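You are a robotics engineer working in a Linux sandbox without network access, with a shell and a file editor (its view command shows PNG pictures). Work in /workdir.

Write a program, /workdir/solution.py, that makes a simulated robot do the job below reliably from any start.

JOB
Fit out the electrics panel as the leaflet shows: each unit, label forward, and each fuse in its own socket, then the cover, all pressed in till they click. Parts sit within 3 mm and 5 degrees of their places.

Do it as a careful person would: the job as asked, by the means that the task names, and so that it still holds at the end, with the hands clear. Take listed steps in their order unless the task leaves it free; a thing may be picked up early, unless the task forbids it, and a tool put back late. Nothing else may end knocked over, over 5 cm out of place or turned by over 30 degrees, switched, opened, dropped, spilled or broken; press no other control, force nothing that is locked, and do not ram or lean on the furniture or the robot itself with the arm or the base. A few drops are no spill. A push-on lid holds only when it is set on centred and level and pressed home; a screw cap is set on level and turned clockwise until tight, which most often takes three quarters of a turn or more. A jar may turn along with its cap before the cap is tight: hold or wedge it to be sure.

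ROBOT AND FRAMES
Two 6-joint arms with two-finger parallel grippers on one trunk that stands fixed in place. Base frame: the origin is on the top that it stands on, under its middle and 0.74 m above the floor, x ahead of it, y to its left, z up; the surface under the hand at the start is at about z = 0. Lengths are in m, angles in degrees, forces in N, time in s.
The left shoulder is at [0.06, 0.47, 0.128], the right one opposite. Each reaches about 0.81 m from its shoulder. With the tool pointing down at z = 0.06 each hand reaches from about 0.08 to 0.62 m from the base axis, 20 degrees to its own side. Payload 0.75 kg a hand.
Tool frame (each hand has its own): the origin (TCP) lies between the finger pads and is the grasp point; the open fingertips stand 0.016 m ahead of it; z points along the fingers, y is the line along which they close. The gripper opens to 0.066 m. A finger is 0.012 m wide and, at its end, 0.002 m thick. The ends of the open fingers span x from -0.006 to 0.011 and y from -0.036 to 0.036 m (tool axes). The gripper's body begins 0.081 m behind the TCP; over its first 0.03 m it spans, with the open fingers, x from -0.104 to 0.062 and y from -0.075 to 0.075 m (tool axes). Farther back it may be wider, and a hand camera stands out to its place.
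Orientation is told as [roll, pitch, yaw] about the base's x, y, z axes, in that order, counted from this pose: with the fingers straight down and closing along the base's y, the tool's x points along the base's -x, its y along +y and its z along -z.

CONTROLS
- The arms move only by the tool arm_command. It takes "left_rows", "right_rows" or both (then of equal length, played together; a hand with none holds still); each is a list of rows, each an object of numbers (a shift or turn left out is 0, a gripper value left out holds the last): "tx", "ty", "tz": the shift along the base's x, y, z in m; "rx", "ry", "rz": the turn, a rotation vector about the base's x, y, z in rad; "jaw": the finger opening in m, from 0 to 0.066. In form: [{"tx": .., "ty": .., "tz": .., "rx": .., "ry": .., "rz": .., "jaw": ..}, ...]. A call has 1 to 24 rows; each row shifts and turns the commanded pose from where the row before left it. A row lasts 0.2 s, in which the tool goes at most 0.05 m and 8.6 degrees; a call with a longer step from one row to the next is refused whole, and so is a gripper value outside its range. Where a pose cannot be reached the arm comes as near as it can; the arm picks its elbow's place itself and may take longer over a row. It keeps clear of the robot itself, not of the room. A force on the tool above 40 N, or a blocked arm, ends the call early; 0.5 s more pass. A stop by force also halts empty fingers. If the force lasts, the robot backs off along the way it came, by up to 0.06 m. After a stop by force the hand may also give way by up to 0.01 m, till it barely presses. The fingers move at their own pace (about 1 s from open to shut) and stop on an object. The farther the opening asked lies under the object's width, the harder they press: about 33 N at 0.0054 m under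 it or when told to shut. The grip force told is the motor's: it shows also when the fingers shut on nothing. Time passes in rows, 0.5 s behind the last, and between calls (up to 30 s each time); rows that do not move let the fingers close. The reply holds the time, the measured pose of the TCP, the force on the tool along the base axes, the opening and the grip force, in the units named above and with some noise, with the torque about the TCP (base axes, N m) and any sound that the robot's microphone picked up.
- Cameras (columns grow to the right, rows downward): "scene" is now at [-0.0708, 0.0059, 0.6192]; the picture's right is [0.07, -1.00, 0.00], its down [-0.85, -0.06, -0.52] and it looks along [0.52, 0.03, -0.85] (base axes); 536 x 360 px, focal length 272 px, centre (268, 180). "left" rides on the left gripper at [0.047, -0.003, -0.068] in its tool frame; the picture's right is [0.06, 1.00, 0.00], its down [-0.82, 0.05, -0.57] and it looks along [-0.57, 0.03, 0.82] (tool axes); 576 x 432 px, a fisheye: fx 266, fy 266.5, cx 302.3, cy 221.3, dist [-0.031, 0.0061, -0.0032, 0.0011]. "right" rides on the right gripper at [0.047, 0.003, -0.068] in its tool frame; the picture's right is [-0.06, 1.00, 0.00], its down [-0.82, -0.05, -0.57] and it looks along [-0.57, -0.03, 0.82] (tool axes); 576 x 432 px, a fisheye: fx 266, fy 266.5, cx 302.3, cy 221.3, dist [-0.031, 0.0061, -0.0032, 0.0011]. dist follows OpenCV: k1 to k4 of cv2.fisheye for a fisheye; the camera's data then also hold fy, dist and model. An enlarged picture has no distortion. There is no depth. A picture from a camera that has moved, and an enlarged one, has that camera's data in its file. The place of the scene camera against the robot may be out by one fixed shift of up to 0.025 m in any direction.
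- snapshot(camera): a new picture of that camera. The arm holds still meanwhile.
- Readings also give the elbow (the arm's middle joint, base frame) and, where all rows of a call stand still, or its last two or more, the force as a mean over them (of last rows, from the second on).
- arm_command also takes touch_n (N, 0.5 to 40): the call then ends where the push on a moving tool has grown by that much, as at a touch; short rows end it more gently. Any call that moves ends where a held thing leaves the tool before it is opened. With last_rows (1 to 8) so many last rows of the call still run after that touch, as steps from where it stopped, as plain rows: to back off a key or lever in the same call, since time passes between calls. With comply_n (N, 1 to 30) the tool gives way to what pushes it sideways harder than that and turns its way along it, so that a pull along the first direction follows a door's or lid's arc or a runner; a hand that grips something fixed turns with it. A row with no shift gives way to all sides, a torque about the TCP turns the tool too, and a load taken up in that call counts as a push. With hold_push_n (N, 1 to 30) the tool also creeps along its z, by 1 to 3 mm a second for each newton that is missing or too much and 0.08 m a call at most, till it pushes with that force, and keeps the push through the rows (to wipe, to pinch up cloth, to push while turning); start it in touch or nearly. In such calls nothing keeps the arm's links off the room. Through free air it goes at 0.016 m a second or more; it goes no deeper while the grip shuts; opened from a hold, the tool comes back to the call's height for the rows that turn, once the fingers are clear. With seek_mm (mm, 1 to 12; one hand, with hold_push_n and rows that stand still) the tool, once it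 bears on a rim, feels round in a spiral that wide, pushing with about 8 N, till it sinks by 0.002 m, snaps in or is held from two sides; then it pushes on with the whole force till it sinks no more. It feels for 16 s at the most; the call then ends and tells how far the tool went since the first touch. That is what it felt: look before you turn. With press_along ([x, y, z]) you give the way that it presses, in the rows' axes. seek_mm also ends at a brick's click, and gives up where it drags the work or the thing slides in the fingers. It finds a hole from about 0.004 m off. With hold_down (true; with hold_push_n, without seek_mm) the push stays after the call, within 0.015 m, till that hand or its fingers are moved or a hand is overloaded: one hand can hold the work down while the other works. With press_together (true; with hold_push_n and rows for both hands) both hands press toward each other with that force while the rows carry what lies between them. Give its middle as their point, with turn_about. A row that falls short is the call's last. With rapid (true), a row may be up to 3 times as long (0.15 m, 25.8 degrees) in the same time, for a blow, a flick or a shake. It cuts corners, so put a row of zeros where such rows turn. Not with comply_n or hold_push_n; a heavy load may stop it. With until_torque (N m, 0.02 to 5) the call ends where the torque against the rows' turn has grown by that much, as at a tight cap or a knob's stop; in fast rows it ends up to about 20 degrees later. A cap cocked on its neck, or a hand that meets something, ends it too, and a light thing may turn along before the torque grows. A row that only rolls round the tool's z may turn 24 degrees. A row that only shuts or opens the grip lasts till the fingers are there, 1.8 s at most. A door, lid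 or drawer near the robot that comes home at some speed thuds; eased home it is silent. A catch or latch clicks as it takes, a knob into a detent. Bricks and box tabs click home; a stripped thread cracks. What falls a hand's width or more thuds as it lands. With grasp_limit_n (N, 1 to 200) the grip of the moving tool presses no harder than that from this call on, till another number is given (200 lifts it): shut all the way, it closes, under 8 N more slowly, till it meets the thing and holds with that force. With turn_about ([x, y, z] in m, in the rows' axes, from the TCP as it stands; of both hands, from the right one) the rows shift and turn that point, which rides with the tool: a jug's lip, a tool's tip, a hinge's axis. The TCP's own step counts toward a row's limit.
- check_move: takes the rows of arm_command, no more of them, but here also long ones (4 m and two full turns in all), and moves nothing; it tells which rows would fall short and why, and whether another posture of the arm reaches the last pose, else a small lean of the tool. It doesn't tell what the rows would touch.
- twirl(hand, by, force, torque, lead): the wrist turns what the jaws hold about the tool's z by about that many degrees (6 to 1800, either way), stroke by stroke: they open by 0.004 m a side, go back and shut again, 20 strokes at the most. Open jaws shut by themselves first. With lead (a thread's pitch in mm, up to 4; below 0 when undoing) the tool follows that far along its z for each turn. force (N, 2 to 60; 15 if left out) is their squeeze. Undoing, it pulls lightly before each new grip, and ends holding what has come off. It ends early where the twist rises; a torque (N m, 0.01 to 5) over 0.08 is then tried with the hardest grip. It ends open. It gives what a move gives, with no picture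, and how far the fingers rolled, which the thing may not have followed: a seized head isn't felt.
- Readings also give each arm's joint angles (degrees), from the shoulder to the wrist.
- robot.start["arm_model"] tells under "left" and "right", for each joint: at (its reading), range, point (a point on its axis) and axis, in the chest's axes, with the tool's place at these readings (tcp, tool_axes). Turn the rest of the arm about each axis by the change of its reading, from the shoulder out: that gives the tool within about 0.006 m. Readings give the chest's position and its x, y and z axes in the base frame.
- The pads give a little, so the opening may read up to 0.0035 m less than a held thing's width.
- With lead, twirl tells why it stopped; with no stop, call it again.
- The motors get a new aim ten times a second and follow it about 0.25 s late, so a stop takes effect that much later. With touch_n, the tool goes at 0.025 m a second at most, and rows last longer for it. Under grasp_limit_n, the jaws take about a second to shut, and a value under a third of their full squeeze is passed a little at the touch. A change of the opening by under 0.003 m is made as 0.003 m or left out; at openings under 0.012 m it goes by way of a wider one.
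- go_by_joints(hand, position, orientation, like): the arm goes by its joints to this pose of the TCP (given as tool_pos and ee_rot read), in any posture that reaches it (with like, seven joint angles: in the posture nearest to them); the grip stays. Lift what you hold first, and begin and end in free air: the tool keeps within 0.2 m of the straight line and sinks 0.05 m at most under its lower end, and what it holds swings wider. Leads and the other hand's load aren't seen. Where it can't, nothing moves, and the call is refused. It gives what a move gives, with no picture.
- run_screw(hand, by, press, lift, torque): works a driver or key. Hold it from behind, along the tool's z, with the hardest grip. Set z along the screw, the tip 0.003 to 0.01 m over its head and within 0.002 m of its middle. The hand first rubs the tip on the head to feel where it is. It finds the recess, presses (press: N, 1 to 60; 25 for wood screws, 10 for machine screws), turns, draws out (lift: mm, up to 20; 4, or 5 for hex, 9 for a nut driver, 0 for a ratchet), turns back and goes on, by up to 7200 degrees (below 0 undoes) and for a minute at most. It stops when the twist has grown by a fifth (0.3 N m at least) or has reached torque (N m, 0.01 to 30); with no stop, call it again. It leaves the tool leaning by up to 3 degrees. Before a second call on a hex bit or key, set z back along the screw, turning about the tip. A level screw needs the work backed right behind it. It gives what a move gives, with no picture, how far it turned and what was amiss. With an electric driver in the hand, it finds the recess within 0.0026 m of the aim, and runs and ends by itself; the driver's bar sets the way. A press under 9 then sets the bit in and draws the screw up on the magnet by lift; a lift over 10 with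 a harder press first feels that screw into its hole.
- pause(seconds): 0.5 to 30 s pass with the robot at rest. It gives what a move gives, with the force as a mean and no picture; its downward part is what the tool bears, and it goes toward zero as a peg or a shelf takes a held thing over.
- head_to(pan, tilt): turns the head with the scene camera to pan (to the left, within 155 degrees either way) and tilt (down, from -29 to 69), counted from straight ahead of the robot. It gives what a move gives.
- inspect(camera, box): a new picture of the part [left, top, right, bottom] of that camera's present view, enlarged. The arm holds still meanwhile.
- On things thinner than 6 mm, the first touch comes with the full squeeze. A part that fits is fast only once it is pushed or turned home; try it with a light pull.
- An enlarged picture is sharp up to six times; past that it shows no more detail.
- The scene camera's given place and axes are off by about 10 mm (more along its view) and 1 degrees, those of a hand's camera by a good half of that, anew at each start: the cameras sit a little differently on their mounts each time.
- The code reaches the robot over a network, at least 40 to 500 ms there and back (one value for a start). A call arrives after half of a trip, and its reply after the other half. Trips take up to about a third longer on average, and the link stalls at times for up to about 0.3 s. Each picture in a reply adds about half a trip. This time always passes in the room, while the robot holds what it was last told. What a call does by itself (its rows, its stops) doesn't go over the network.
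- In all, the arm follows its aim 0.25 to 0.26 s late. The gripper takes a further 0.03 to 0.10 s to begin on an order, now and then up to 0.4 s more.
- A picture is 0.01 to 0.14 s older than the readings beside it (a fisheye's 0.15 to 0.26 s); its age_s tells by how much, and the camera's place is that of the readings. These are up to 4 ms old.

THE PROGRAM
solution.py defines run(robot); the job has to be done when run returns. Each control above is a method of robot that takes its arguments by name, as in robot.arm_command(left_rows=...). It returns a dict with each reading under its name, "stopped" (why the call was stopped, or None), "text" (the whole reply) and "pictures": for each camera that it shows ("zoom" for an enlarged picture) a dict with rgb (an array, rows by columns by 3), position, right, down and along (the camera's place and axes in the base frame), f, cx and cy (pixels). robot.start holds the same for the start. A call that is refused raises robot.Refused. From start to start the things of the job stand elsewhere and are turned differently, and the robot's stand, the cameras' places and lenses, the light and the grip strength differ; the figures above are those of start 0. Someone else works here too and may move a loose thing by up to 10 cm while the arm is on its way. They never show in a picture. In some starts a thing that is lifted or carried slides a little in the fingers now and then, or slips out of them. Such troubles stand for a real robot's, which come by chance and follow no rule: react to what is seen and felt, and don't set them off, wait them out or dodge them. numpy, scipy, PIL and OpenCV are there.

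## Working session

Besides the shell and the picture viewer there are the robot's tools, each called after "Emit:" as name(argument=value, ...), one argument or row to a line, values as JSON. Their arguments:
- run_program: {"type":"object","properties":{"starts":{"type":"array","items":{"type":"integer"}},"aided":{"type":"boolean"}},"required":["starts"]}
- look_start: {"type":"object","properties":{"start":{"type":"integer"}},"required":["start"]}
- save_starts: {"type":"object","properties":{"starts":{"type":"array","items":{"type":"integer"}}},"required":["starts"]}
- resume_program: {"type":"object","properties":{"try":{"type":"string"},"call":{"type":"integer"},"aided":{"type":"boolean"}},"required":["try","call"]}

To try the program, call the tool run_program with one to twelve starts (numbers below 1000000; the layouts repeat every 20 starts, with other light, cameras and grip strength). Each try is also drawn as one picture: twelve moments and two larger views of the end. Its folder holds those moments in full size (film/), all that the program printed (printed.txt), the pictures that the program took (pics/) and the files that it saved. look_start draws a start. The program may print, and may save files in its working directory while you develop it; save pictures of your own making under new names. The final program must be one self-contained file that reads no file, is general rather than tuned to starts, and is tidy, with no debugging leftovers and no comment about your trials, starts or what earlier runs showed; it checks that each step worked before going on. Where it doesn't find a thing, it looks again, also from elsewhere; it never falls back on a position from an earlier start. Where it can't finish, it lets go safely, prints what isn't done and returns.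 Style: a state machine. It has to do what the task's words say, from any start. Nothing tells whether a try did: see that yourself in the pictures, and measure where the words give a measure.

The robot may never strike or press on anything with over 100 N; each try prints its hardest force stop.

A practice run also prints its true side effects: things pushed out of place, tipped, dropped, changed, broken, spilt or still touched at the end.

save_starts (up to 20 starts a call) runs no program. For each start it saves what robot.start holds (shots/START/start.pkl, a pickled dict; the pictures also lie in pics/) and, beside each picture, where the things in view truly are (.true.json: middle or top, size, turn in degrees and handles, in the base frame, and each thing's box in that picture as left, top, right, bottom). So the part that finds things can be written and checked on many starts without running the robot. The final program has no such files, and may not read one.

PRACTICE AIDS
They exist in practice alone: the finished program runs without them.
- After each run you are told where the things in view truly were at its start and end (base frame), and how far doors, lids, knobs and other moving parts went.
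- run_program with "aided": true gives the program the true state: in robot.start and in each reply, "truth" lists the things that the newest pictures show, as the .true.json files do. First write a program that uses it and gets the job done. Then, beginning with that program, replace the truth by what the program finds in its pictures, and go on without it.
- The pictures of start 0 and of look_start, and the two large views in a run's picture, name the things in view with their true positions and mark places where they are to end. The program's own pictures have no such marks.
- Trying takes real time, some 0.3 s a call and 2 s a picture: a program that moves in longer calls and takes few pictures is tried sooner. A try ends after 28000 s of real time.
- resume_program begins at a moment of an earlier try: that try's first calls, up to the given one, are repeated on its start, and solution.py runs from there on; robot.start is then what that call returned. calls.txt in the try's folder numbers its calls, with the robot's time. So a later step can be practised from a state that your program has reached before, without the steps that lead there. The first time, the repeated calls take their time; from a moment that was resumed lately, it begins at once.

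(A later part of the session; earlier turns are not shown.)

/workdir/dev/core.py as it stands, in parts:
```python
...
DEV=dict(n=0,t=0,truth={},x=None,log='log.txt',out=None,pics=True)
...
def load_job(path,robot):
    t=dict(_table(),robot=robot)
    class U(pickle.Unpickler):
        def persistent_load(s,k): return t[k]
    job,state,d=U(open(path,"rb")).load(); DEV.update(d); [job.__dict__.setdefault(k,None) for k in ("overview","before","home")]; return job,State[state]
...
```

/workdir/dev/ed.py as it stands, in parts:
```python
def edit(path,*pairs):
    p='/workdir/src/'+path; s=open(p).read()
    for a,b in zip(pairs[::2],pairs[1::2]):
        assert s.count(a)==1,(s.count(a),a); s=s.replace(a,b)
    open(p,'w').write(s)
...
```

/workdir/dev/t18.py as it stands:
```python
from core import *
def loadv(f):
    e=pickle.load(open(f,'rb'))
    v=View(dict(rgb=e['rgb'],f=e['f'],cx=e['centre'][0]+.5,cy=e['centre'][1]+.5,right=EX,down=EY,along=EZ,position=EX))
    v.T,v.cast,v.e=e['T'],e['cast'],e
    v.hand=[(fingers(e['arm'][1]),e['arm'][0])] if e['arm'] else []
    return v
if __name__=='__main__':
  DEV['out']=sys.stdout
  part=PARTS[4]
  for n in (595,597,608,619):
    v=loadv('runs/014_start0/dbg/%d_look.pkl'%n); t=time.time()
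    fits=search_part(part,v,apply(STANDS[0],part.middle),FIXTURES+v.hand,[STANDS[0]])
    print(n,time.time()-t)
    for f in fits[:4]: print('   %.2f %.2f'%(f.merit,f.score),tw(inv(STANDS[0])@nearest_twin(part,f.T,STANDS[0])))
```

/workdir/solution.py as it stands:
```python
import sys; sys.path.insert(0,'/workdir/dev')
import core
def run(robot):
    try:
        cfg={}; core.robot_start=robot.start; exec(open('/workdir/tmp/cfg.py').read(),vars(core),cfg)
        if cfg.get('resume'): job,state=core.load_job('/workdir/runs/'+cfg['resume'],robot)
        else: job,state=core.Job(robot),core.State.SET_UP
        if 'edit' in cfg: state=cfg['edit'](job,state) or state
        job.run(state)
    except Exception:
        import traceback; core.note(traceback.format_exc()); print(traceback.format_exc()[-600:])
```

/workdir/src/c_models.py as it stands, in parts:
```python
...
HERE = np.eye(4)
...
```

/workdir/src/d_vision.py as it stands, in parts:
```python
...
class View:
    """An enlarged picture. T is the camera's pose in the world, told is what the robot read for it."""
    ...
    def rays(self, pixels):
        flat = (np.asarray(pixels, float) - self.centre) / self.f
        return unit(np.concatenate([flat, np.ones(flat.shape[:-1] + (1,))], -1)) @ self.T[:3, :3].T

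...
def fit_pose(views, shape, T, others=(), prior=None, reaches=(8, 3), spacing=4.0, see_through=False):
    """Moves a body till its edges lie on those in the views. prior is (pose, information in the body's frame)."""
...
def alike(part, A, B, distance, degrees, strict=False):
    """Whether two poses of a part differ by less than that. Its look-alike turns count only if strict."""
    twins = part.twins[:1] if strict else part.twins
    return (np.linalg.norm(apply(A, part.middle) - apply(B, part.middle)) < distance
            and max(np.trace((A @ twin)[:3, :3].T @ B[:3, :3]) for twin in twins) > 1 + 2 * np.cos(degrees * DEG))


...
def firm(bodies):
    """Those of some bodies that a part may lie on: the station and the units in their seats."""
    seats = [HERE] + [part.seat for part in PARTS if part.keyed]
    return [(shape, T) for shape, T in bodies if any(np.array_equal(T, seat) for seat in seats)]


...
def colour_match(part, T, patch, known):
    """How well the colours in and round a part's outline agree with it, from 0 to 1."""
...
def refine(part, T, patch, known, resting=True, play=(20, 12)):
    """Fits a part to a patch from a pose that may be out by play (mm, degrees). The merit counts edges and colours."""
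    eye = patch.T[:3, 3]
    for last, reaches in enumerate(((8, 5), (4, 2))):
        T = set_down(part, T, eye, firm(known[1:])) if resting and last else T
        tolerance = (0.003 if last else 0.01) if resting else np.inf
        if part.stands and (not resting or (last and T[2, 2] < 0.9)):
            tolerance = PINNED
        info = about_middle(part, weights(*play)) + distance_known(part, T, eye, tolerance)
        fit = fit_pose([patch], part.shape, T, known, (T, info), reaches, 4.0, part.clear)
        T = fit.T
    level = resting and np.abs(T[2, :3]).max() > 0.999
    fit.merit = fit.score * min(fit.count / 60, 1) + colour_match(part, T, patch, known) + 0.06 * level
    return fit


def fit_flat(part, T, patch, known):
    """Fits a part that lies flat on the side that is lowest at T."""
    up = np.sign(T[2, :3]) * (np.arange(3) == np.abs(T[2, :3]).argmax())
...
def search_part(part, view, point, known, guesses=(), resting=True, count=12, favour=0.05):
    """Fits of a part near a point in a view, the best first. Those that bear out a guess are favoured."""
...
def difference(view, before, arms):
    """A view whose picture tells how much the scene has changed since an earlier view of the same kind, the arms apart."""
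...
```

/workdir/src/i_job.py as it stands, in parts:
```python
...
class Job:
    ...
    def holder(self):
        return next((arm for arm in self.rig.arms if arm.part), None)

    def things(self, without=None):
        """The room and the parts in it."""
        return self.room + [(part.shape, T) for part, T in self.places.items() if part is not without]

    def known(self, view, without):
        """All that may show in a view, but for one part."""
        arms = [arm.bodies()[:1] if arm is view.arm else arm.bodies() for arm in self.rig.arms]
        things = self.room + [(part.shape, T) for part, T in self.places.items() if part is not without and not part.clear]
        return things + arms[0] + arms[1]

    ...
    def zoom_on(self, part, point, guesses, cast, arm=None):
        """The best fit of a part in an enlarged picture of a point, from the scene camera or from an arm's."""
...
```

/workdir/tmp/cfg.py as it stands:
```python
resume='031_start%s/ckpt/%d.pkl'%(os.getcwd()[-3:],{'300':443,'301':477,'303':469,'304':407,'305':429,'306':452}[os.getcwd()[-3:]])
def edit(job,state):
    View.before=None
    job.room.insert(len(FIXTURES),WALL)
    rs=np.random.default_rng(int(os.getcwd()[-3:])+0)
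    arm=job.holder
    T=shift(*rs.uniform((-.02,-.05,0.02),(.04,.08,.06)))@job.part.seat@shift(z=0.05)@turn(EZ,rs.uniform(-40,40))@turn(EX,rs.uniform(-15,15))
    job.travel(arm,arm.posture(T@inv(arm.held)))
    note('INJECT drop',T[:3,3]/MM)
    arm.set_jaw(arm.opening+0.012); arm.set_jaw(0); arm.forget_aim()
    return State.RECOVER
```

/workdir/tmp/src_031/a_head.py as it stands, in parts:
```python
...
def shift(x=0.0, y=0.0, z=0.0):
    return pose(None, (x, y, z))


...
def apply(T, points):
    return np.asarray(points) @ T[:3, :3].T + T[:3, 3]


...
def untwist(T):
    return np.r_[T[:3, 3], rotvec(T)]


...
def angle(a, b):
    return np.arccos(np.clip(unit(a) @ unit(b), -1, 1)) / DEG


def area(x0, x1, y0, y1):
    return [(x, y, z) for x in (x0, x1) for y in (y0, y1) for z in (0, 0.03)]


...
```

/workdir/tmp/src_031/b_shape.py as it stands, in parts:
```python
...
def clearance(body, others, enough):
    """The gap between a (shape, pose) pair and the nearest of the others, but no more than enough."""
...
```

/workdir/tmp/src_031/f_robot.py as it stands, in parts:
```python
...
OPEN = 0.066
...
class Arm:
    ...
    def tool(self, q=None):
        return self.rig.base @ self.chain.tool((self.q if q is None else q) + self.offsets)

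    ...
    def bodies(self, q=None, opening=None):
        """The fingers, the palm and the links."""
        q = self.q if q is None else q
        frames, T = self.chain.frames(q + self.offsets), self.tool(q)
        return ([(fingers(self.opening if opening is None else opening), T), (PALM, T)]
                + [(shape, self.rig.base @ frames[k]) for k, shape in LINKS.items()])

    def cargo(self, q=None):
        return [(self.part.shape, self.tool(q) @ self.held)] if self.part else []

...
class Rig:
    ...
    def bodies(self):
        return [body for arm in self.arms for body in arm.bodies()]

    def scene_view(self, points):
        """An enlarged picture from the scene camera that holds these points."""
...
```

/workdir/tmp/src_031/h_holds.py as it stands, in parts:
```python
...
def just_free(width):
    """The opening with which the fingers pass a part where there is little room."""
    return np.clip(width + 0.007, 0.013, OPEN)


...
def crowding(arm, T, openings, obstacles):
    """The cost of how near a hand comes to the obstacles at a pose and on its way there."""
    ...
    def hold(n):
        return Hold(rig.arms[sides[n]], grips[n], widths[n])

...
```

```bash
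cd /workdir; export OMP_NUM_THREADS=1 OPENBLAS_NUM_THREADS=1; cat > dev/t51.py <<'E'
from t18 import *
import io, core
DEV['out']=io.StringIO(); View.change=None
part=PARTS[7]
job,_=load_job('runs/033_start302/ckpt/558.pkl',None); job.places.pop(part,None)
ch=difference(job.overview,job.before,job.rig.bodies())
v=loadv('runs/033_start302/dbg/558_zoom.pkl'); known=job.known(v,part)
t=v.e['truth']['fuse cover']; c=np.array(t['centre'])-(v.e['x'],0,0)
firm0=core.firm
for name,f in (('firm',firm0),('fixtures',lambda b:[x for x in b if np.array_equal(x[1],HERE)])):
  core.firm=f
  for chg in (ch,None):
    for g in ([],[part.seat]):
        v.change=chg
        p=apply(part.seat,part.middle)
        fits=search_part(part,v,p,known,g)
        print(name,bool(chg),len(g),[('%.2f %.2f'%(f.merit,f.score),(apply(f.T,part.middle)-c)/MM,round(angle(f.T[:3,2],EZ))) for f in fits[:3]],t['tilt'])
E
python dev/t51.py
```

```text
firm True 0 [('1.15 0.64', array([-0.6 , -0.71, 13.01]), 61), ('1.11 0.63', array([-10.19,   2.24,  29.38]), 119), ('1.11 0.63', array([-4.25, -1.3 , 21.22]), 57)] 9
firm True 1 [('1.15 0.64', array([-0.6 , -0.71, 13.01]), 61), ('1.08 0.55', array([-5.65, -0.31,  3.15]), 16), ('1.08 0.54', array([ 2.39, -0.47,  0.69]), 1)] 9
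firm False 0 [('0.64 0.64', array([-0.6 , -0.71, 13.01]), 61), ('0.64 0.58', array([-9.53, -0.6 ,  6.13]), 88), ('0.63 0.63', array([-4.25, -1.3 , 21.22]), 57)] 9
firm False 1 [('0.68 0.61', array([-5.6 , -0.35, -3.35]), 2), ('0.67 0.60', array([-5.24, -0.34, -3.72]), 1), ('0.60 0.54', array([ 2.39, -0.47,  0.69]), 1)] 9
fixtures True 0 [('1.15 0.64', array([-0.6 , -0.71, 13.01]), 61), ('1.11 0.63', array([-10.19,   2.24,  29.38]), 119), ('1.11 0.63', array([-4.25, -1.3 , 21.22]), 57)] 9
fixtures True 1 [('1.15 0.64', array([-0.6 , -0.71, 13.01]), 61), ('1.08 0.55', array([-5.65, -0.31,  3.15]), 16), ('1.08 0.54', array([ 2.39, -0.47,  0.69]), 1)] 9
fixtures False 0 [('0.64 0.64', array([-0.6 , -0.71, 13.01]), 61), ('0.64 0.58', array([-9.53, -0.6 ,  6.13]), 88), ('0.63 0.63', array([-4.25, -1.3 , 21.22]), 57)] 9
fixtures False 1 [('0.68 0.61', array([-5.6 , -0.35, -3.35]), 2), ('0.67 0.60', array([-5.24, -0.34, -3.72]), 1), ('0.60 0.54', array([ 2.39, -0.47,  0.69]), 1)] 9
```

```bash
cd /workdir; export OMP_NUM_THREADS=1 OPENBLAS_NUM_THREADS=1; cat dev/t47.py; time python dev/t47.py | tail -30
```

```text
# resting cover: pose errors
from t18 import *
import glob,io,core
from multiprocessing import Pool
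cv2.setNumThreads(1)
part=PARTS[7]
def truth(e,n):
    t=e['truth'].get('fuse cover')
    if not t or t['n']<n-1 or not e['x']: return None
    c=np.array(t['centre'])-(e['x'],0,0)
    if c[2]>0.03 or np.linalg.norm(apply(e['poses'][0],part.middle)-c)>0.012: return None
    R=turn(EZ,t['yaw']+90)
    if t['tilt']:
        if t['tilt']>30: return None
        out=np.array([np.sign(c[0]),0,0]) if abs(c[0])-0.14>abs(c[1])-0.3 else np.array([0,np.sign(c[1]),0])
        R=turn(np.cross(EZ,out),t['tilt'])@R
    return shift(*c)@R@shift(*-part.middle),t['tilt']
def cases():
    out=[]
    for f in sorted(glob.glob('runs/02[5-7]_start*/dbg/*.pkl')+glob.glob('runs/03[01]_start*/dbg/*.pkl')):
        if f.endswith(('look.pkl','zoom.pkl')):
            e=pickle.load(open(f,'rb')); t=truth(e,int(f.split('/')[-1].split('_')[0]))
            if t and sum(o[0].split('/dbg')[0]==f.split('/dbg')[0] and o[0][-8:]==f[-8:] for o in out)<2: out.append((f,)+t)
    return out
def err(T,P):
    return gap(nearest_twin(part,T,P),P)[1],np.linalg.norm(apply(T,part.middle)-apply(P,part.middle))/MM
def one(c):
    f,P,tilt=c; DEV['out']=io.StringIO(); v=loadv(f); known=FIXTURES+v.hand
    fits=search_part(part,v,apply(P,part.middle)+0.002,known)
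    patch=patch_for(part,v,apply(P,part.middle),known)
    t=refine(part,P,patch,known); 
    return f[5:].replace('start','').replace('/dbg',''),tilt,err(fits[0].T,P),fits[0].merit,fits[0].score,err(t.T,P),t.merit,t.score
if __name__=='__main__':
    if not os.path.exists('tmp/cover_cases.pkl'): pickle.dump(cases(),open('tmp/cover_cases.pkl','wb'))
    cs=pickle.load(open('tmp/cover_cases.pkl','rb'))
    with Pool(2) as Pl: R=Pl.map(one,cs,1)
    for r in R:
        if len(sys.argv)>1 and r[2][0]>float(sys.argv[1]): print('%-24s %2d best %5.1f° %4.1fmm %.2f %.2f | from truth %4.1f° %4.1fmm %.2f %.2f'%(r[0],r[1],*r[2],r[3],r[4],*r[5],r[6],r[7]))
    for kind in ('zoom','look'):
        for tl in (0,1):
            a=np.array([(r[2][0],r[5][0],r[3]) for r in R if kind in r[0] and bool(r[1])==tl]); print(kind,tl,len(a),'best median %.1f p90 %.1f >5: %d >10: %d | truth-start median %.1f >5: %d | merit min %.2f med %.2f'%(np.median(a[:,0]),np.percentile(a[:,0],90),(a[:,0]>5).sum(),(a[:,0]>10).sum(),np.median(a[:,1]),(a[:,1]>5).sum(),a[:,2].min(),np.median(a[:,2])))
zoom 0 39 best median 0.7 p90 2.1 >5: 3 >10: 3 | truth-start median 1.1 >5: 0 | merit min 0.98 med 1.33
zoom 1 19 best median 4.6 p90 14.0 >5: 9 >10: 7 | truth-start median 2.3 >5: 5 | merit min 1.08 med 1.25
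look 0 34 best median 0.8 p90 1.6 >5: 1 >10: 0 | truth-start median 1.5 >5: 2 | merit min 1.17 med 1.44
look 1 16 best median 1.6 p90 4.1 >5: 0 >10: 0 | truth-start median 1.6 >5: 2 | merit min 1.13 med 1.28
real	0m55.792s
user	1m42.791s
sys	0m0.408s
```

```bash
cd /workdir; export OMP_NUM_THREADS=1 OPENBLAS_NUM_THREADS=1; cd dev; python - <<'E'
from ed import *
edit('d_vision.py',
"""    level = resting and np.abs(T[2, :3]).max() > 0.999
    fit.merit = fit.score * min(fit.count / 60, 1) + colour_match(part, T, patch, known) + 0.06 * level
""",
"""    fit.merit = fit.score * min(fit.count / 60, 1) + colour_match(part, T, patch, known)
    if resting:
        # Level poses are favoured, the more so for the clear cover, whose edges suit a mirrored pose as well.
        level = np.abs(T[2, :3]).max()
        fit.merit += 0.06 * (level > 0.999) - part.clear * min(1 - level, 0.13)
""")
E
cd ..; python dev/t51.py | head -4; python dev/t47.py 5 | tail -30
```

```text
firm True 0 [('1.04 0.55', array([-5.65, -0.31,  3.15]), 16), ('1.02 0.64', array([-0.6 , -0.71, 13.01]), 61), ('1.02 0.57', array([-9.55, -0.6 ,  6.19]), 88)] 9
firm True 1 [('1.08 0.54', array([ 2.39, -0.47,  0.69]), 1), ('1.07 0.61', array([-5.6 , -0.35, -3.35]), 2), ('1.07 0.55', array([ 2.75, -0.48, -0.04]), 1)] 9
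firm False 0 [('0.64 0.58', array([-9.53, -0.6 ,  6.13]), 88), ('0.61 0.62', array([-14.71,  -0.59,  12.17]), 83), ('0.52 0.64', array([-0.6 , -0.71, 13.01]), 61)] 9
firm False 1 [('0.68 0.61', array([-5.6 , -0.35, -3.35]), 2), ('0.67 0.60', array([-5.24, -0.34, -3.72]), 1), ('0.61 0.55', array([ 2.75, -0.48, -0.04]), 1)] 9
025_15/048_zoom.pkl      18 best   9.7°  5.2mm 1.24 0.57 | from truth  2.1°  1.8mm 1.21 0.54
025_15/408_zoom.pkl      18 best   9.7°  5.5mm 1.23 0.56 | from truth  2.3°  1.9mm 1.20 0.54
026_2/051_zoom.pkl       17 best  12.0°  2.2mm 1.21 0.54 | from truth  6.2°  1.5mm 1.25 0.55
026_2/393_zoom.pkl       17 best  12.0°  2.8mm 1.21 0.54 | from truth  6.2°  1.5mm 1.25 0.53
027_10/048_zoom.pkl      18 best  17.9°  3.8mm 1.12 0.44 | from truth  2.3°  1.0mm 1.13 0.53
030_13/768_look.pkl      14 best   5.8°  3.6mm 1.25 0.60 | from truth  6.5°  1.6mm 1.22 0.63
030_2/051_zoom.pkl       17 best  12.0°  2.2mm 1.21 0.54 | from truth  6.3°  1.5mm 1.24 0.53
030_2/414_zoom.pkl       17 best  12.1°  2.5mm 1.21 0.55 | from truth  6.1°  1.6mm 1.25 0.54
031_300/054_zoom.pkl      0 best  26.2°  9.3mm 0.89 0.38 | from truth  1.3°  3.5mm 1.21 0.62
031_300/428_zoom.pkl      0 best  27.2° 11.9mm 0.86 0.36 | from truth  1.2°  4.1mm 1.20 0.62
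031_302/051_zoom.pkl     17 best  14.3°  3.1mm 1.18 0.60 | from truth  0.8°  2.8mm 1.12 0.58
031_302/438_zoom.pkl     17 best  16.4°  2.8mm 1.16 0.49 | from truth  3.9°  3.7mm 1.19 0.58
031_305/051_zoom.pkl     21 best   8.8°  2.1mm 1.22 0.63 | from truth  2.7°  0.7mm 1.19 0.62
031_305/416_look.pkl     21 best   7.0°  1.4mm 1.10 0.48 | from truth  2.2°  1.1mm 1.11 0.51
031_305/418_look.pkl     21 best  20.5°  3.3mm 1.06 0.41 | from truth  0.6°  1.0mm 1.03 0.49
zoom 0 39 best median 0.6 p90 1.9 >5: 2 >10: 2 | truth-start median 1.1 >5: 0 | merit min 0.86 med 1.33
zoom 1 19 best median 8.8 p90 14.8 >5: 10 >10: 7 | truth-start median 2.3 >5: 5 | merit min 1.06 med 1.20
look 0 34 best median 0.8 p90 1.6 >5: 0 >10: 0 | truth-start median 1.5 >5: 2 | merit min 1.17 med 1.44
look 1 16 best median 1.6 p90 6.4 >5: 3 >10: 1 | truth-start median 1.6 >5: 2 | merit min 1.06 med 1.24
```

```bash
cd /workdir; export OMP_NUM_THREADS=1 OPENBLAS_NUM_THREADS=1; cd dev; python - <<'E'
from ed import *
edit('d_vision.py',
"""        # Level poses are favoured, the more so for the clear cover, whose edges suit a mirrored pose as well.
        level = np.abs(T[2, :3]).max()
        fit.merit += 0.06 * (level > 0.999) - part.clear * min(1 - level, 0.13)
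""",
"""        # The edges of the clear cover suit a mirrored pose too, which is told by its steep lean.
        level = np.abs(T[2, :3]).max()
        fit.merit += 0.06 * (level > 0.999) - 0.1 * (part.clear and level < 0.89)
""")
E
cd ..; python dev/t51.py | head -2; python dev/t47.py 5 | tail -30
```

```text
firm True 0 [('1.08 0.55', array([-5.65, -0.31,  3.15]), 16), ('1.05 0.64', array([-0.6 , -0.71, 13.01]), 61), ('1.01 0.63', array([-10.19,   2.24,  29.38]), 119)] 9
firm True 1 [('1.08 0.55', array([-5.65, -0.31,  3.15]), 16), ('1.08 0.54', array([ 2.39, -0.47,  0.69]), 1), ('1.07 0.61', array([-5.6 , -0.35, -3.35]), 2)] 9
025_15/048_zoom.pkl      18 best   9.7°  5.2mm 1.27 0.57 | from truth  2.1°  1.8mm 1.25 0.54
025_15/408_zoom.pkl      18 best   9.7°  5.5mm 1.25 0.56 | from truth  2.3°  1.9mm 1.24 0.54
026_2/051_zoom.pkl       17 best  12.0°  2.2mm 1.28 0.54 | from truth  6.2°  1.5mm 1.29 0.55
026_2/393_zoom.pkl       17 best  12.4°  3.5mm 1.29 0.56 | from truth  6.2°  1.5mm 1.29 0.53
027_10/048_zoom.pkl      18 best  86.5° 32.8mm 1.10 0.49 | from truth  2.3°  1.0mm 1.17 0.53
030_2/051_zoom.pkl       17 best  12.0°  2.2mm 1.27 0.54 | from truth  6.3°  1.5mm 1.28 0.53
030_2/414_zoom.pkl       17 best  12.4°  3.3mm 1.28 0.57 | from truth  6.1°  1.6mm 1.30 0.54
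031_300/054_zoom.pkl      0 best  26.2°  9.3mm 0.99 0.38 | from truth  1.3°  3.5mm 1.21 0.62
031_301/048_zoom.pkl      0 best  19.8°  5.3mm 1.50 0.60 | from truth  0.3°  2.4mm 1.47 0.63
031_301/464_look.pkl      0 best   9.6°  2.0mm 1.62 0.74 | from truth  3.6°  0.5mm 1.60 0.74
031_302/051_zoom.pkl     17 best  14.3°  3.1mm 1.24 0.60 | from truth  0.8°  2.8mm 1.17 0.58
031_302/438_zoom.pkl     17 best  13.9°  3.9mm 1.23 0.60 | from truth  3.9°  3.7mm 1.22 0.58
zoom 0 39 best median 0.7 p90 2.1 >5: 2 >10: 2 | truth-start median 1.1 >5: 0 | merit min 0.99 med 1.33
zoom 1 19 best median 4.6 p90 14.0 >5: 9 >10: 7 | truth-start median 2.3 >5: 5 | merit min 1.08 med 1.25
look 0 34 best median 0.8 p90 1.6 >5: 1 >10: 0 | truth-start median 1.5 >5: 2 | merit min 1.17 med 1.44
look 1 16 best median 1.6 p90 4.1 >5: 0 >10: 0 | truth-start median 1.6 >5: 2 | merit min 1.13 med 1.28
```

```bash
cd /workdir; export OMP_NUM_THREADS=1 OPENBLAS_NUM_THREADS=1; : > tmp/cfg.py; mkdir -p tmp/src_037; cp src/*.py tmp/src_037/; python dev/build.py solution.py; cp solution.py tmp/solution_037.py; awk '{ if (length($0)>135) print FILENAME": "FNR": "length($0) }' solution.py; grep -n "#" solution.py | cut -c1-170; grep -nE "open\(|pickle|import os|print\(" solution.py; df -h /workdir | tail -1; free -g | head -2
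```

```text
unused def set_up; unused def choose; unused def find; unused def search; unused def pick; unused def drag; unused def inspect; unused def hand_over; unused def press; unused def put_down; unused def recover; unused def finish; 2249 lines
solution.py: 264: 136
solution.py: 874: 138
solution.py: 1392: 137
solution.py: 1688: 136
solution.py: 1848: 139
solution.py: 1851: 141
26:# ---------------------------------------------------------------- rigid motions
107:# ---------------------------------------------------------------- solid models
224:# ---------------------------------------------------------------- the things in the room (mm)
299:# The upper arm, the two halves of the forearm and the wrist, each in the frame of the joint that it follows.
357:        # Seen edge on, only the short edges tell where along its length a fuse is.
365:# The strokes of the word FLASH on the round unit's top, in mm to the right and upward.
372:# ---------------------------------------------------------------- fitting models to pictures
603:# ---------------------------------------------------------------- finding loose parts
606:PINNED = 0.0001  # A fuse is too small for its size in a picture to tell its distance, which is kept to this tolerance.
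644:        # Seen through the clear cover, wood and table are a little less red. Other things merely look changed.
837:        # The edges of the clear cover suit a mirrored pose too, which is told by its steep lean.
1041:    small = bool(part.stands)  # The swing of a fuse hardly shows.
1062:# ---------------------------------------------------------------- arm kinematics
1068:# The working range keeps off the joint stops, the stretched elbow and the straight wrist.
1137:# ---------------------------------------------------------------- the arms and cameras
1140:# How far (degrees) a command has to lead each joint: for each N m of load, and to overcome its friction.
1274:            # A stop at a touch takes off the push that a fruitless search leaves behind.
1432:# ---------------------------------------------------------------- moving through the room
1484:# ---------------------------------------------------------------- choosing how to hold a part
1528:        # As a last resort, a unit that lies can be taken between its top and the end of its plug.
1534:        # A fuse that lies flat is taken by its ends, with the fingertips just clear of the ground.
1703:# ---------------------------------------------------------------- the job
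1735:    # ---- what is where
1751:    # ---- moving
1792:    # ---- looking
1941:    # ---- handling
2015:    # ---- states
2155:            # The part may as well have slid up between the fingers.
1728:                print(f"{state.name.lower()}: {trouble}")
1733:        print("Not done: " + ", ".join(missing) if missing else "All parts are in.")
/dev/vda        252G   11G   71G  14% /
               total        used        free      shared  buff/cache   available
Mem:               3           0           3           0           0           3
```

```bash
cd /workdir; awk '{ if (length($0)>130) print FNR": "$0 }' solution.py
```

```text
264: HOLDERS = [(Shape(collar(x, y, 12.8, 6.1, 5.2, BOARD_TOP - 0.4, 25.9, BROWN)), HERE) for x, y in ((-80, -160), (-15, 165), (-80, -205))]
314:     corners = [(i * (half_x - d), j * (half_y - d), z) for i in (1, -1) for j in (1, -1) for d, z in ((1, -0.2), (0, 0.8), (0, 12.5))]
729:         weight = np.concatenate([outline.trust / outline.trust.sum()] + [np.full(m.sum(), w / max(m.sum(), 1)) for m, _, w in areas])
874:     return sorted(fits, key=lambda fit: -fit.merit - favour * any(alike(part, fit.T, T, 0.01, 30 if part.clear else 12) for T in guesses))
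1392:                 wide = fit_pose([view], shots[1][1], shift(*(rays[1] - rays[0]) * 0.085) @ start, backdrop, (HERE, vague), (14, 8, 4, 2))
1427:         start = np.concatenate([np.r_[arm.offsets / DEG, untwist(inv(arm.mount_prior[0]) @ arm.mount) / scale] for arm in self.arms]
1688:             last[z] += min(crowding(hold(z).arm, shift(z=short * part.travel) @ part.seat @ grips[z], [just_free(widths[z])], obstacles)
1705: State = enum.Enum("State", "SET_UP CHOOSE FIND SEARCH PICK DRAG INSPECT HAND_OVER INSERT CHECK PRESS PUT_DOWN RECOVER FINISH DONE")
1795:         looks = (((0, 0.03, 0.04), 0, (0, 0), 0.22), ((0, 0.02, 0.04), -80, (-15, 0), 0.17), ((-0.01, 0, 0.04), 60, (-20, -10), 0.17),
1848:             if last is not None and part is not self.part and glances[0][0].merit > 0.75 and alike(part, glances[0][0].T, last, 0.006, 20):
1851:             fits = [self.zoom_on(part, apply(T, part.middle), [T], overview.cast) for _, T in sorted(glances, key=lambda g: -g[0].merit)[:1]]
1853:                 tiles = tiles or [self.rig.scene_view(area(x, x + 0.26, y, y + 0.44)) for x in (-0.28, -0.04) for y in (-0.42, -0.02)]
1948:             self.places[part] = shift(z=-clearance((part.shape, self.places[part]), firm(self.things(part)), 0)) @ self.places[part]
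2211:             if clearance((part.shape, T), obstacles[2:], 0.015) >= 0.015 and np.isfinite(crowding(arm, T @ grip, [OPEN], obstacles)):
2226:         if self.holder and (self.holder.engaged and self.rig.clicked and gap(self.holder.cargo()[0][1], self.part.seat)[0] < 0.008):
```

```bash
cd /workdir; export OMP_NUM_THREADS=1 OPENBLAS_NUM_THREADS=1; cd dev; python - <<'E'
from ed import *
edit('c_models.py',
"BROWN)), HERE) for x, y in ((-80, -160), (-15, 165), (-80, -205))]",
"BROWN)), HERE)\n           for x, y in ((-80, -160), (-15, 165), (-80, -205))]")
edit('c_parts.py',
"for j in (1, -1) for d, z in ((1, -0.2), (0, 0.8), (0, 12.5))]",
"for j in (1, -1)\n               for d, z in ((1, -0.2), (0, 0.8), (0, 12.5))]")
edit('d_vision.py',
"outline.trust.sum()] + [np.full(m.sum(), w / max(m.sum(), 1)) for m, _, w in areas])",
"outline.trust.sum()]\n                                + [np.full(m.sum(), w / max(m.sum(), 1)) for m, _, w in areas])",
"    return sorted(fits, key=lambda fit: -fit.merit - favour * any(alike(part, fit.T, T, 0.01, 30 if part.clear else 12) for T in guesses))",
"    degrees = 30 if part.clear else 12\n    return sorted(fits, key=lambda fit: -fit.merit - favour * any(alike(part, fit.T, T, 0.01, degrees) for T in guesses))")
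edit('f_robot.py',
"                wide = fit_pose([view], shots[1][1], shift(*(rays[1] - rays[0]) * 0.085) @ start, backdrop, (HERE, vague), (14, 8, 4, 2))",
"                slid = shift(*(rays[1] - rays[0]) * 0.085) @ start\n                wide = fit_pose([view], shots[1][1], slid, backdrop, (HERE, vague), (14, 8, 4, 2))",
"""        start = np.concatenate([np.r_[arm.offsets / DEG, untwist(inv(arm.mount_prior[0]) @ arm.mount) / scale] for arm in self.arms]
                               + [untwist(inv(self.base_prior) @ self.base) / scale])
""",
"""        start = [np.r_[arm.offsets / DEG, untwist(inv(arm.mount_prior[0]) @ arm.mount) / scale] for arm in self.arms]
        start = np.concatenate(start + [untwist(inv(self.base_prior) @ self.base) / scale])
""")
edit('h_holds.py',
"""            last[z] += min(crowding(hold(z).arm, shift(z=short * part.travel) @ part.seat @ grips[z], [just_free(widths[z])], obstacles)
                           + 4 * short for short in (0, 0.45)) - 0.3
""",
"""            T = part.seat @ grips[z]
            last[z] += min(crowding(hold(z).arm, shift(z=short * part.travel) @ T, [just_free(widths[z])], obstacles)
                           + 4 * short for short in (0, 0.45)) - 0.3
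""")
edit('i_job.py',
'''State = enum.Enum("State", "SET_UP CHOOSE FIND SEARCH PICK DRAG INSPECT HAND_OVER INSERT CHECK PRESS PUT_DOWN RECOVER FINISH DONE")''',
'''State = enum.Enum("State", "SET_UP CHOOSE FIND SEARCH PICK DRAG INSPECT HAND_OVER INSERT CHECK PRESS PUT_DOWN "
                           "RECOVER FINISH DONE")''',
"""        looks = (((0, 0.03, 0.04), 0, (0, 0), 0.22), ((0, 0.02, 0.04), -80, (-15, 0), 0.17), ((-0.01, 0, 0.04), 60, (-20, -10), 0.17),
                 ((0, 0, 0.04), -20, (-25, 20), 0.2), ((-0.02, 0.2, 0.02), -100, (0, 0), 0.22))
""",
"""        looks = (((0, 0.03, 0.04), 0, (0, 0), 0.22), ((0, 0.02, 0.04), -80, (-15, 0), 0.17),
                 ((-0.01, 0, 0.04), 60, (-20, -10), 0.17), ((0, 0, 0.04), -20, (-25, 20), 0.2),
                 ((-0.02, 0.2, 0.02), -100, (0, 0), 0.22))
""",
"""            if last is not None and part is not self.part and glances[0][0].merit > 0.75 and alike(part, glances[0][0].T, last, 0.006, 20):
                self.places[part] = last
                continue
            fits = [self.zoom_on(part, apply(T, part.middle), [T], overview.cast) for _, T in sorted(glances, key=lambda g: -g[0].merit)[:1]]
""",
"""            unmoved = last is not None and glances[0][0].merit > 0.75 and alike(part, glances[0][0].T, last, 0.006, 20)
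            if unmoved and part is not self.part:
                self.places[part] = last
                continue
            glances.sort(key=lambda glance: -glance[0].merit)
            fits = [self.zoom_on(part, apply(T, part.middle), [T], overview.cast) for _, T in glances[:1]]
""",
"""                tiles = tiles or [self.rig.scene_view(area(x, x + 0.26, y, y + 0.44)) for x in (-0.28, -0.04) for y in (-0.42, -0.02)]
""",
"""                tiles = tiles or [self.rig.scene_view(area(x, x + 0.26, y, y + 0.44))
                                  for x in (-0.28, -0.04) for y in (-0.42, -0.02)]
""",
"""            self.places[part] = shift(z=-clearance((part.shape, self.places[part]), firm(self.things(part)), 0)) @ self.places[part]
""",
"""            sunk = -clearance((part.shape, self.places[part]), firm(self.things(part)), 0)
            self.places[part] = shift(z=sunk) @ self.places[part]
""",
"""            if clearance((part.shape, T), obstacles[2:], 0.015) >= 0.015 and np.isfinite(crowding(arm, T @ grip, [OPEN], obstacles)):
""",
"""            free = clearance((part.shape, T), obstacles[2:], 0.015) >= 0.015
            if free and np.isfinite(crowding(arm, T @ grip, [OPEN], obstacles)):
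""",
"""        if self.holder and (self.holder.engaged and self.rig.clicked and gap(self.holder.cargo()[0][1], self.part.seat)[0] < 0.008):
""",
"""        holder = self.holder
        if holder and holder.engaged and self.rig.clicked and gap(holder.tool() @ holder.held, self.part.seat)[0] < 0.008:
""")
E
cd ..; cp src/*.py tmp/src_037/; python dev/build.py solution.py; cp solution.py tmp/solution_037.py; awk '{ if (length($0)>130) print FNR": "$0 }' solution.py; python -c "import solution"; python -m pyflakes solution.py 2>&1 | head
```

```text
unused def set_up; unused def choose; unused def find; unused def search; unused def pick; unused def drag; unused def inspect; unused def hand_over; unused def press; unused def put_down; unused def recover; unused def finish; 2263 lines
python3.13: No module named pyflakes
```

Emit:
run_program(
  starts=[307,308,309,310,311,312,313],
  aided=false,
)

```text
start 307: the program ran to its end; ended at 837 s after 467 calls; force stops 0; side effects: none; picture: runs/037_start307/film.png
truly, at the start (base frame, m): ignition unit middle [0.436, -0.005, 0.026], turned -88.0 degrees; voltage regulator middle [0.144, -0.013, 0.022], turned 156.0 degrees; starter relay middle [0.377, 0.224, 0.028], turned 64.0 degrees; flasher relay middle [0.416, -0.135, 0.029], turned -171.0 degrees; red fuse middle [0.214, -0.16, 0.029], turned -90.0 degrees; blue fuse middle [0.279, 0.165, 0.029], turned -90.0 degrees; yellow fuse middle [0.214, -0.205, 0.029], turned -90.0 degrees; fuse cover middle [0.396, 0.275, 0.026], turned -180.0 degrees; electrics panel middle [0.295, 0.0, 0.034], turned -90.0 degrees; electrics board middle [0.294, 0.0, 0.014], turned -90.0 degrees; electrics leaflet middle [0.564, 0.0, 0.133], turned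 -90.0 degrees
truly, at the end (base frame, m): ignition unit middle [0.324, 0.062, 0.069], turned -90.0 degrees; voltage regulator middle [0.324, -0.014, 0.067], turned -90.0 degrees; starter relay middle [0.323, -0.074, 0.061], turned -90.0 degrees; flasher relay middle [0.268, 0.068, 0.063], turned -90.0 degrees; red fuse middle [0.272, -0.01, 0.055], turned -90.0 degrees; blue fuse middle [0.272, -0.036, 0.055], turned -91.0 degrees; yellow fuse middle [0.273, -0.062, 0.055], turned -90.0 degrees; fuse cover middle [0.272, -0.036, 0.057], turned -90.0 degrees
All parts are in.

start 308: the program ran to its end; ended at 893 s after 486 calls; force stops 0; side effects: none; picture: runs/037_start308/film.png
truly, at the start (base frame, m): ignition unit middle [0.212, -0.278, 0.026], turned 102.0 degrees; voltage regulator middle [0.402, 0.138, 0.026], turned 158.0 degrees; starter relay middle [0.168, 0.005, 0.028], turned 42.0 degrees; flasher relay middle [0.445, -0.056, 0.024], turned 25.0 degrees; red fuse middle [0.214, -0.16, 0.029], turned -90.0 degrees; blue fuse middle [0.279, 0.165, 0.029], turned -90.0 degrees; yellow fuse middle [0.214, -0.205, 0.029], turned -90.0 degrees; fuse cover middle [0.215, 0.176, 0.026], turned -46.0 degrees; electrics panel middle [0.295, 0.0, 0.034], turned -90.0 degrees; electrics board middle [0.294, 0.0, 0.014], turned -90.0 degrees
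truly, at the end (base frame, m): ignition unit middle [0.324, 0.062, 0.069], turned -90.0 degrees; voltage regulator middle [0.324, -0.014, 0.067], turned -90.0 degrees; starter relay middle [0.324, -0.074, 0.061], turned -90.0 degrees; flasher relay middle [0.268, 0.069, 0.063], turned -90.0 degrees; red fuse middle [0.272, -0.01, 0.055], turned -90.0 degrees; blue fuse middle [0.272, -0.036, 0.055], turned -90.0 degrees; yellow fuse middle [0.273, -0.062, 0.055], turned -90.0 degrees; fuse cover middle [0.272, -0.036, 0.057], turned -90.0 degrees
pick: the ignition unit isn't where it was
inspect: the left arm was stopped: stopped in row 6 (left hand): the held thing left the tool; the commanded pose is now the measured one
All parts are in.

start 309: the program ran to its end; ended at 886 s after 455 calls; force stops 0; side effects: none; picture: runs/037_start309/film.png
truly, at the start (base frame, m): ignition unit middle [0.317, -0.274, 0.026], turned 54.0 degrees; voltage regulator middle [0.265, 0.318, 0.02], turned -83.0 degrees; starter relay middle [0.46, 0.026, 0.014], turned -22.0 degrees; flasher relay middle [0.276, -0.198, 0.029], turned 163.0 degrees; red fuse middle [0.214, -0.16, 0.029], turned -90.0 degrees; blue fuse middle [0.279, 0.165, 0.029], turned -90.0 degrees; yellow fuse middle [0.214, -0.205, 0.029], turned -90.0 degrees; fuse cover middle [0.412, 0.214, 0.026], turned -67.0 degrees; electrics panel middle [0.295, 0.0, 0.034], turned -90.0 degrees; electrics board middle [0.294, 0.0, 0.014], turned -90.0 degrees; electrics leaflet middle [0.579, -0.006, 0.133], turned -89.0 degrees
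truly, at the end (base frame, m): ignition unit middle [0.324, 0.062, 0.069], turned -90.0 degrees; voltage regulator middle [0.324, -0.014, 0.067], turned -90.0 degrees; starter relay middle [0.324, -0.074, 0.061], turned -90.0 degrees; flasher relay middle [0.268, 0.068, 0.063], turned -90.0 degrees; red fuse middle [0.273, -0.01, 0.055], turned -90.0 degrees; blue fuse middle [0.273, -0.036, 0.055], turned -90.0 degrees; yellow fuse middle [0.273, -0.062, 0.055], turned -90.0 degrees; fuse cover middle [0.272, -0.036, 0.057], turned -90.0 degrees
All parts are in.

start 310: the program ran to its end; ended at 1245 s after 641 calls; force stops 0; side effects: none; picture: runs/037_start310/film.png
truly, at the start (base frame, m): ignition unit middle [0.138, -0.026, 0.022], turned -62.0 degrees; voltage regulator middle [0.415, 0.257, 0.026], turned 94.0 degrees; starter relay middle [0.294, 0.287, 0.028], turned 89.0 degrees; flasher relay middle [0.395, -0.116, 0.029], turned -85.0 degrees; red fuse middle [0.214, -0.16, 0.029], turned -90.0 degrees; blue fuse middle [0.279, 0.165, 0.029], turned -90.0 degrees; yellow fuse middle [0.214, -0.205, 0.029], turned -90.0 degrees; fuse cover middle [0.145, 0.189, 0.024], turned 51.0 degrees; electrics panel middle [0.295, 0.0, 0.034], turned -90.0 degrees; electrics board middle [0.294, 0.0, 0.014], turned -90.0 degrees; electrics leaflet middle [0.572, -0.016, 0.133], turned -87.0 degrees
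truly, at the end (base frame, m): ignition unit middle [0.324, 0.063, 0.069], turned -90.0 degrees; voltage regulator middle [0.324, -0.013, 0.067], turned -90.0 degrees; starter relay middle [0.324, -0.073, 0.061], turned -90.0 degrees; flasher relay middle [0.268, 0.069, 0.063], turned -90.0 degrees; red fuse middle [0.271, -0.009, 0.055], turned -90.0 degrees; blue fuse middle [0.273, -0.035, 0.055], turned -90.0 degrees; yellow fuse middle [0.273, -0.061, 0.055], turned -90.0 degrees; fuse cover middle [0.272, -0.035, 0.057], turned -90.0 degrees
check: the voltage regulator doesn't sit right
inspect: the key of the starter relay doesn't show
inspect: the key of the starter relay doesn't show
inspect: the key of the starter relay doesn't show
inspect: the key of the starter relay doesn't show
All parts are in.

start 311: the program ran to its end; ended at 870 s after 492 calls; force stops 0; side effects: none; picture: runs/037_start311/film.png
truly, at the start (base frame, m): ignition unit middle [0.411, 0.093, 0.026], turned 100.0 degrees; voltage regulator middle [0.283, 0.308, 0.023], turned -179.0 degrees; starter relay middle [0.471, 0.213, 0.014], turned -8.0 degrees; flasher relay middle [0.304, -0.227, 0.029], turned 47.0 degrees; red fuse middle [0.214, -0.16, 0.029], turned -90.0 degrees; blue fuse middle [0.279, 0.165, 0.029], turned -90.0 degrees; yellow fuse middle [0.214, -0.205, 0.029], turned -90.0 degrees; fuse cover middle [0.112, 0.074, 0.017], turned 76.0 degrees; electrics panel middle [0.295, 0.0, 0.034], turned -90.0 degrees; electrics board middle [0.294, 0.0, 0.014], turned -90.0 degrees; electrics leaflet middle [0.566, -0.019, 0.133], turned -90.0 degrees
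truly, at the end (base frame, m): ignition unit middle [0.324, 0.062, 0.069], turned -90.0 degrees; voltage regulator middle [0.324, -0.014, 0.067], turned -90.0 degrees; starter relay middle [0.324, -0.074, 0.061], turned -90.0 degrees; flasher relay middle [0.268, 0.068, 0.063], turned -90.0 degrees; red fuse middle [0.272, -0.01, 0.055], turned -90.0 degrees; blue fuse middle [0.273, -0.036, 0.055], turned -90.0 degrees; yellow fuse middle [0.272, -0.062, 0.055], turned -90.0 degrees; fuse cover middle [0.272, -0.036, 0.057], turned 90.0 degrees
All parts are in.

start 312: the program ran to its end; ended at 935 s after 452 calls; force stops 0; side effects: none; picture: runs/037_start312/film.png
truly, at the start (base frame, m): ignition unit middle [0.197, -0.294, 0.026], turned -47.0 degrees; voltage regulator middle [0.42, -0.051, 0.026], turned -138.0 degrees; starter relay middle [0.422, 0.086, 0.028], turned -56.0 degrees; flasher relay middle [0.385, -0.173, 0.029], turned -106.0 degrees; red fuse middle [0.214, -0.16, 0.029], turned -90.0 degrees; blue fuse middle [0.279, 0.165, 0.029], turned -90.0 degrees; yellow fuse middle [0.214, -0.205, 0.029], turned -90.0 degrees; fuse cover middle [0.19, 0.25, 0.026], turned -126.0 degrees; electrics panel middle [0.295, 0.0, 0.034], turned -90.0 degrees
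truly, at the end (base frame, m): ignition unit middle [0.324, 0.062, 0.069], turned -90.0 degrees; voltage regulator middle [0.324, -0.014, 0.067], turned -90.0 degrees; starter relay middle [0.324, -0.074, 0.061], turned -90.0 degrees; flasher relay middle [0.268, 0.068, 0.063], turned -90.0 degrees; red fuse middle [0.273, -0.01, 0.055], turned -90.0 degrees; blue fuse middle [0.272, -0.036, 0.055], turned -90.0 degrees; yellow fuse middle [0.273, -0.062, 0.055], turned -90.0 degrees; fuse cover middle [0.272, -0.036, 0.057], turned -90.0 degrees
All parts are in.

start 313: the program ran to its end; ended at 861 s after 470 calls; force stops 0; side effects: none; picture: runs/037_start313/film.png
truly, at the start (base frame, m): ignition unit middle [0.417, -0.025, 0.026], turned 124.0 degrees; voltage regulator middle [0.351, 0.31, 0.023], turned -171.0 degrees; starter relay middle [0.118, -0.01, 0.014], turned 173.0 degrees; flasher relay middle [0.397, -0.286, 0.029], turned 75.0 degrees; red fuse middle [0.214, -0.16, 0.029], turned -90.0 degrees; blue fuse middle [0.279, 0.165, 0.029], turned -90.0 degrees; yellow fuse middle [0.214, -0.205, 0.029], turned -90.0 degrees; fuse cover middle [0.268, 0.316, 0.023], turned 59.0 degrees; electrics panel middle [0.295, 0.0, 0.034], turned -90.0 degrees; electrics board middle [0.294, 0.0, 0.014], turned -90.0 degrees; electrics leaflet middle [0.571, 0.01, 0.133], turned -88.0 degrees
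truly, at the end (base frame, m): ignition unit middle [0.324, 0.062, 0.069], turned -90.0 degrees; voltage regulator middle [0.324, -0.014, 0.067], turned -90.0 degrees; starter relay middle [0.324, -0.074, 0.061], turned -90.0 degrees; flasher relay middle [0.268, 0.068, 0.063], turned -90.0 degrees; red fuse middle [0.273, -0.01, 0.055], turned -90.0 degrees; blue fuse middle [0.273, -0.036, 0.055], turned -90.0 degrees; yellow fuse middle [0.273, -0.062, 0.055], turned -90.0 degrees; fuse cover middle [0.272, -0.036, 0.057], turned 90.0 degrees
pick: something is in the way of the right hand
insert: the voltage regulator has slid in the fingers
All parts are in.
```

View /workdir/runs/037_start310/film.png

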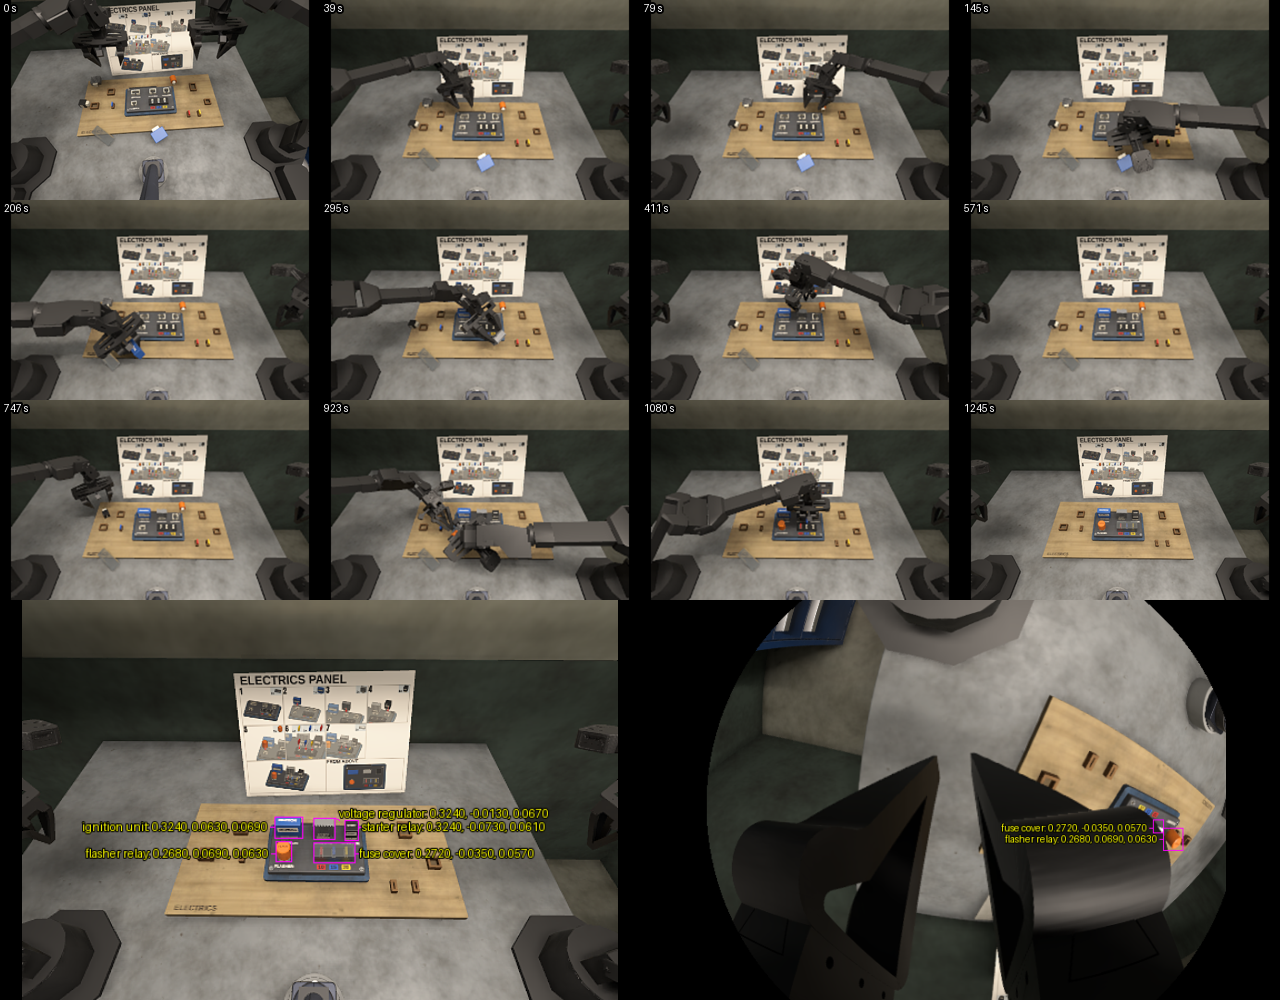

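```bash
cd /workdir; ls runs/037_start310; wc -l runs/037_start310/calls.txt; sed -n 1,5p runs/037_start310/calls.txt | cut -c1-250; grep -nE "heard|stop|thud|pop|snap|click" runs/037_start310/calls.txt | cut -c1-200 | head -40; ls runs/037_start310/pics | wc -l
```

```text
calls.txt
film
film.png
pics
printed.txt
solution.py
641 runs/037_start310/calls.txt
1 3.7 s arm_command
2 7.0 s arm_command
3 8.3 s head_to
4 8.6 s inspect
5 10.2 s inspect
348
```

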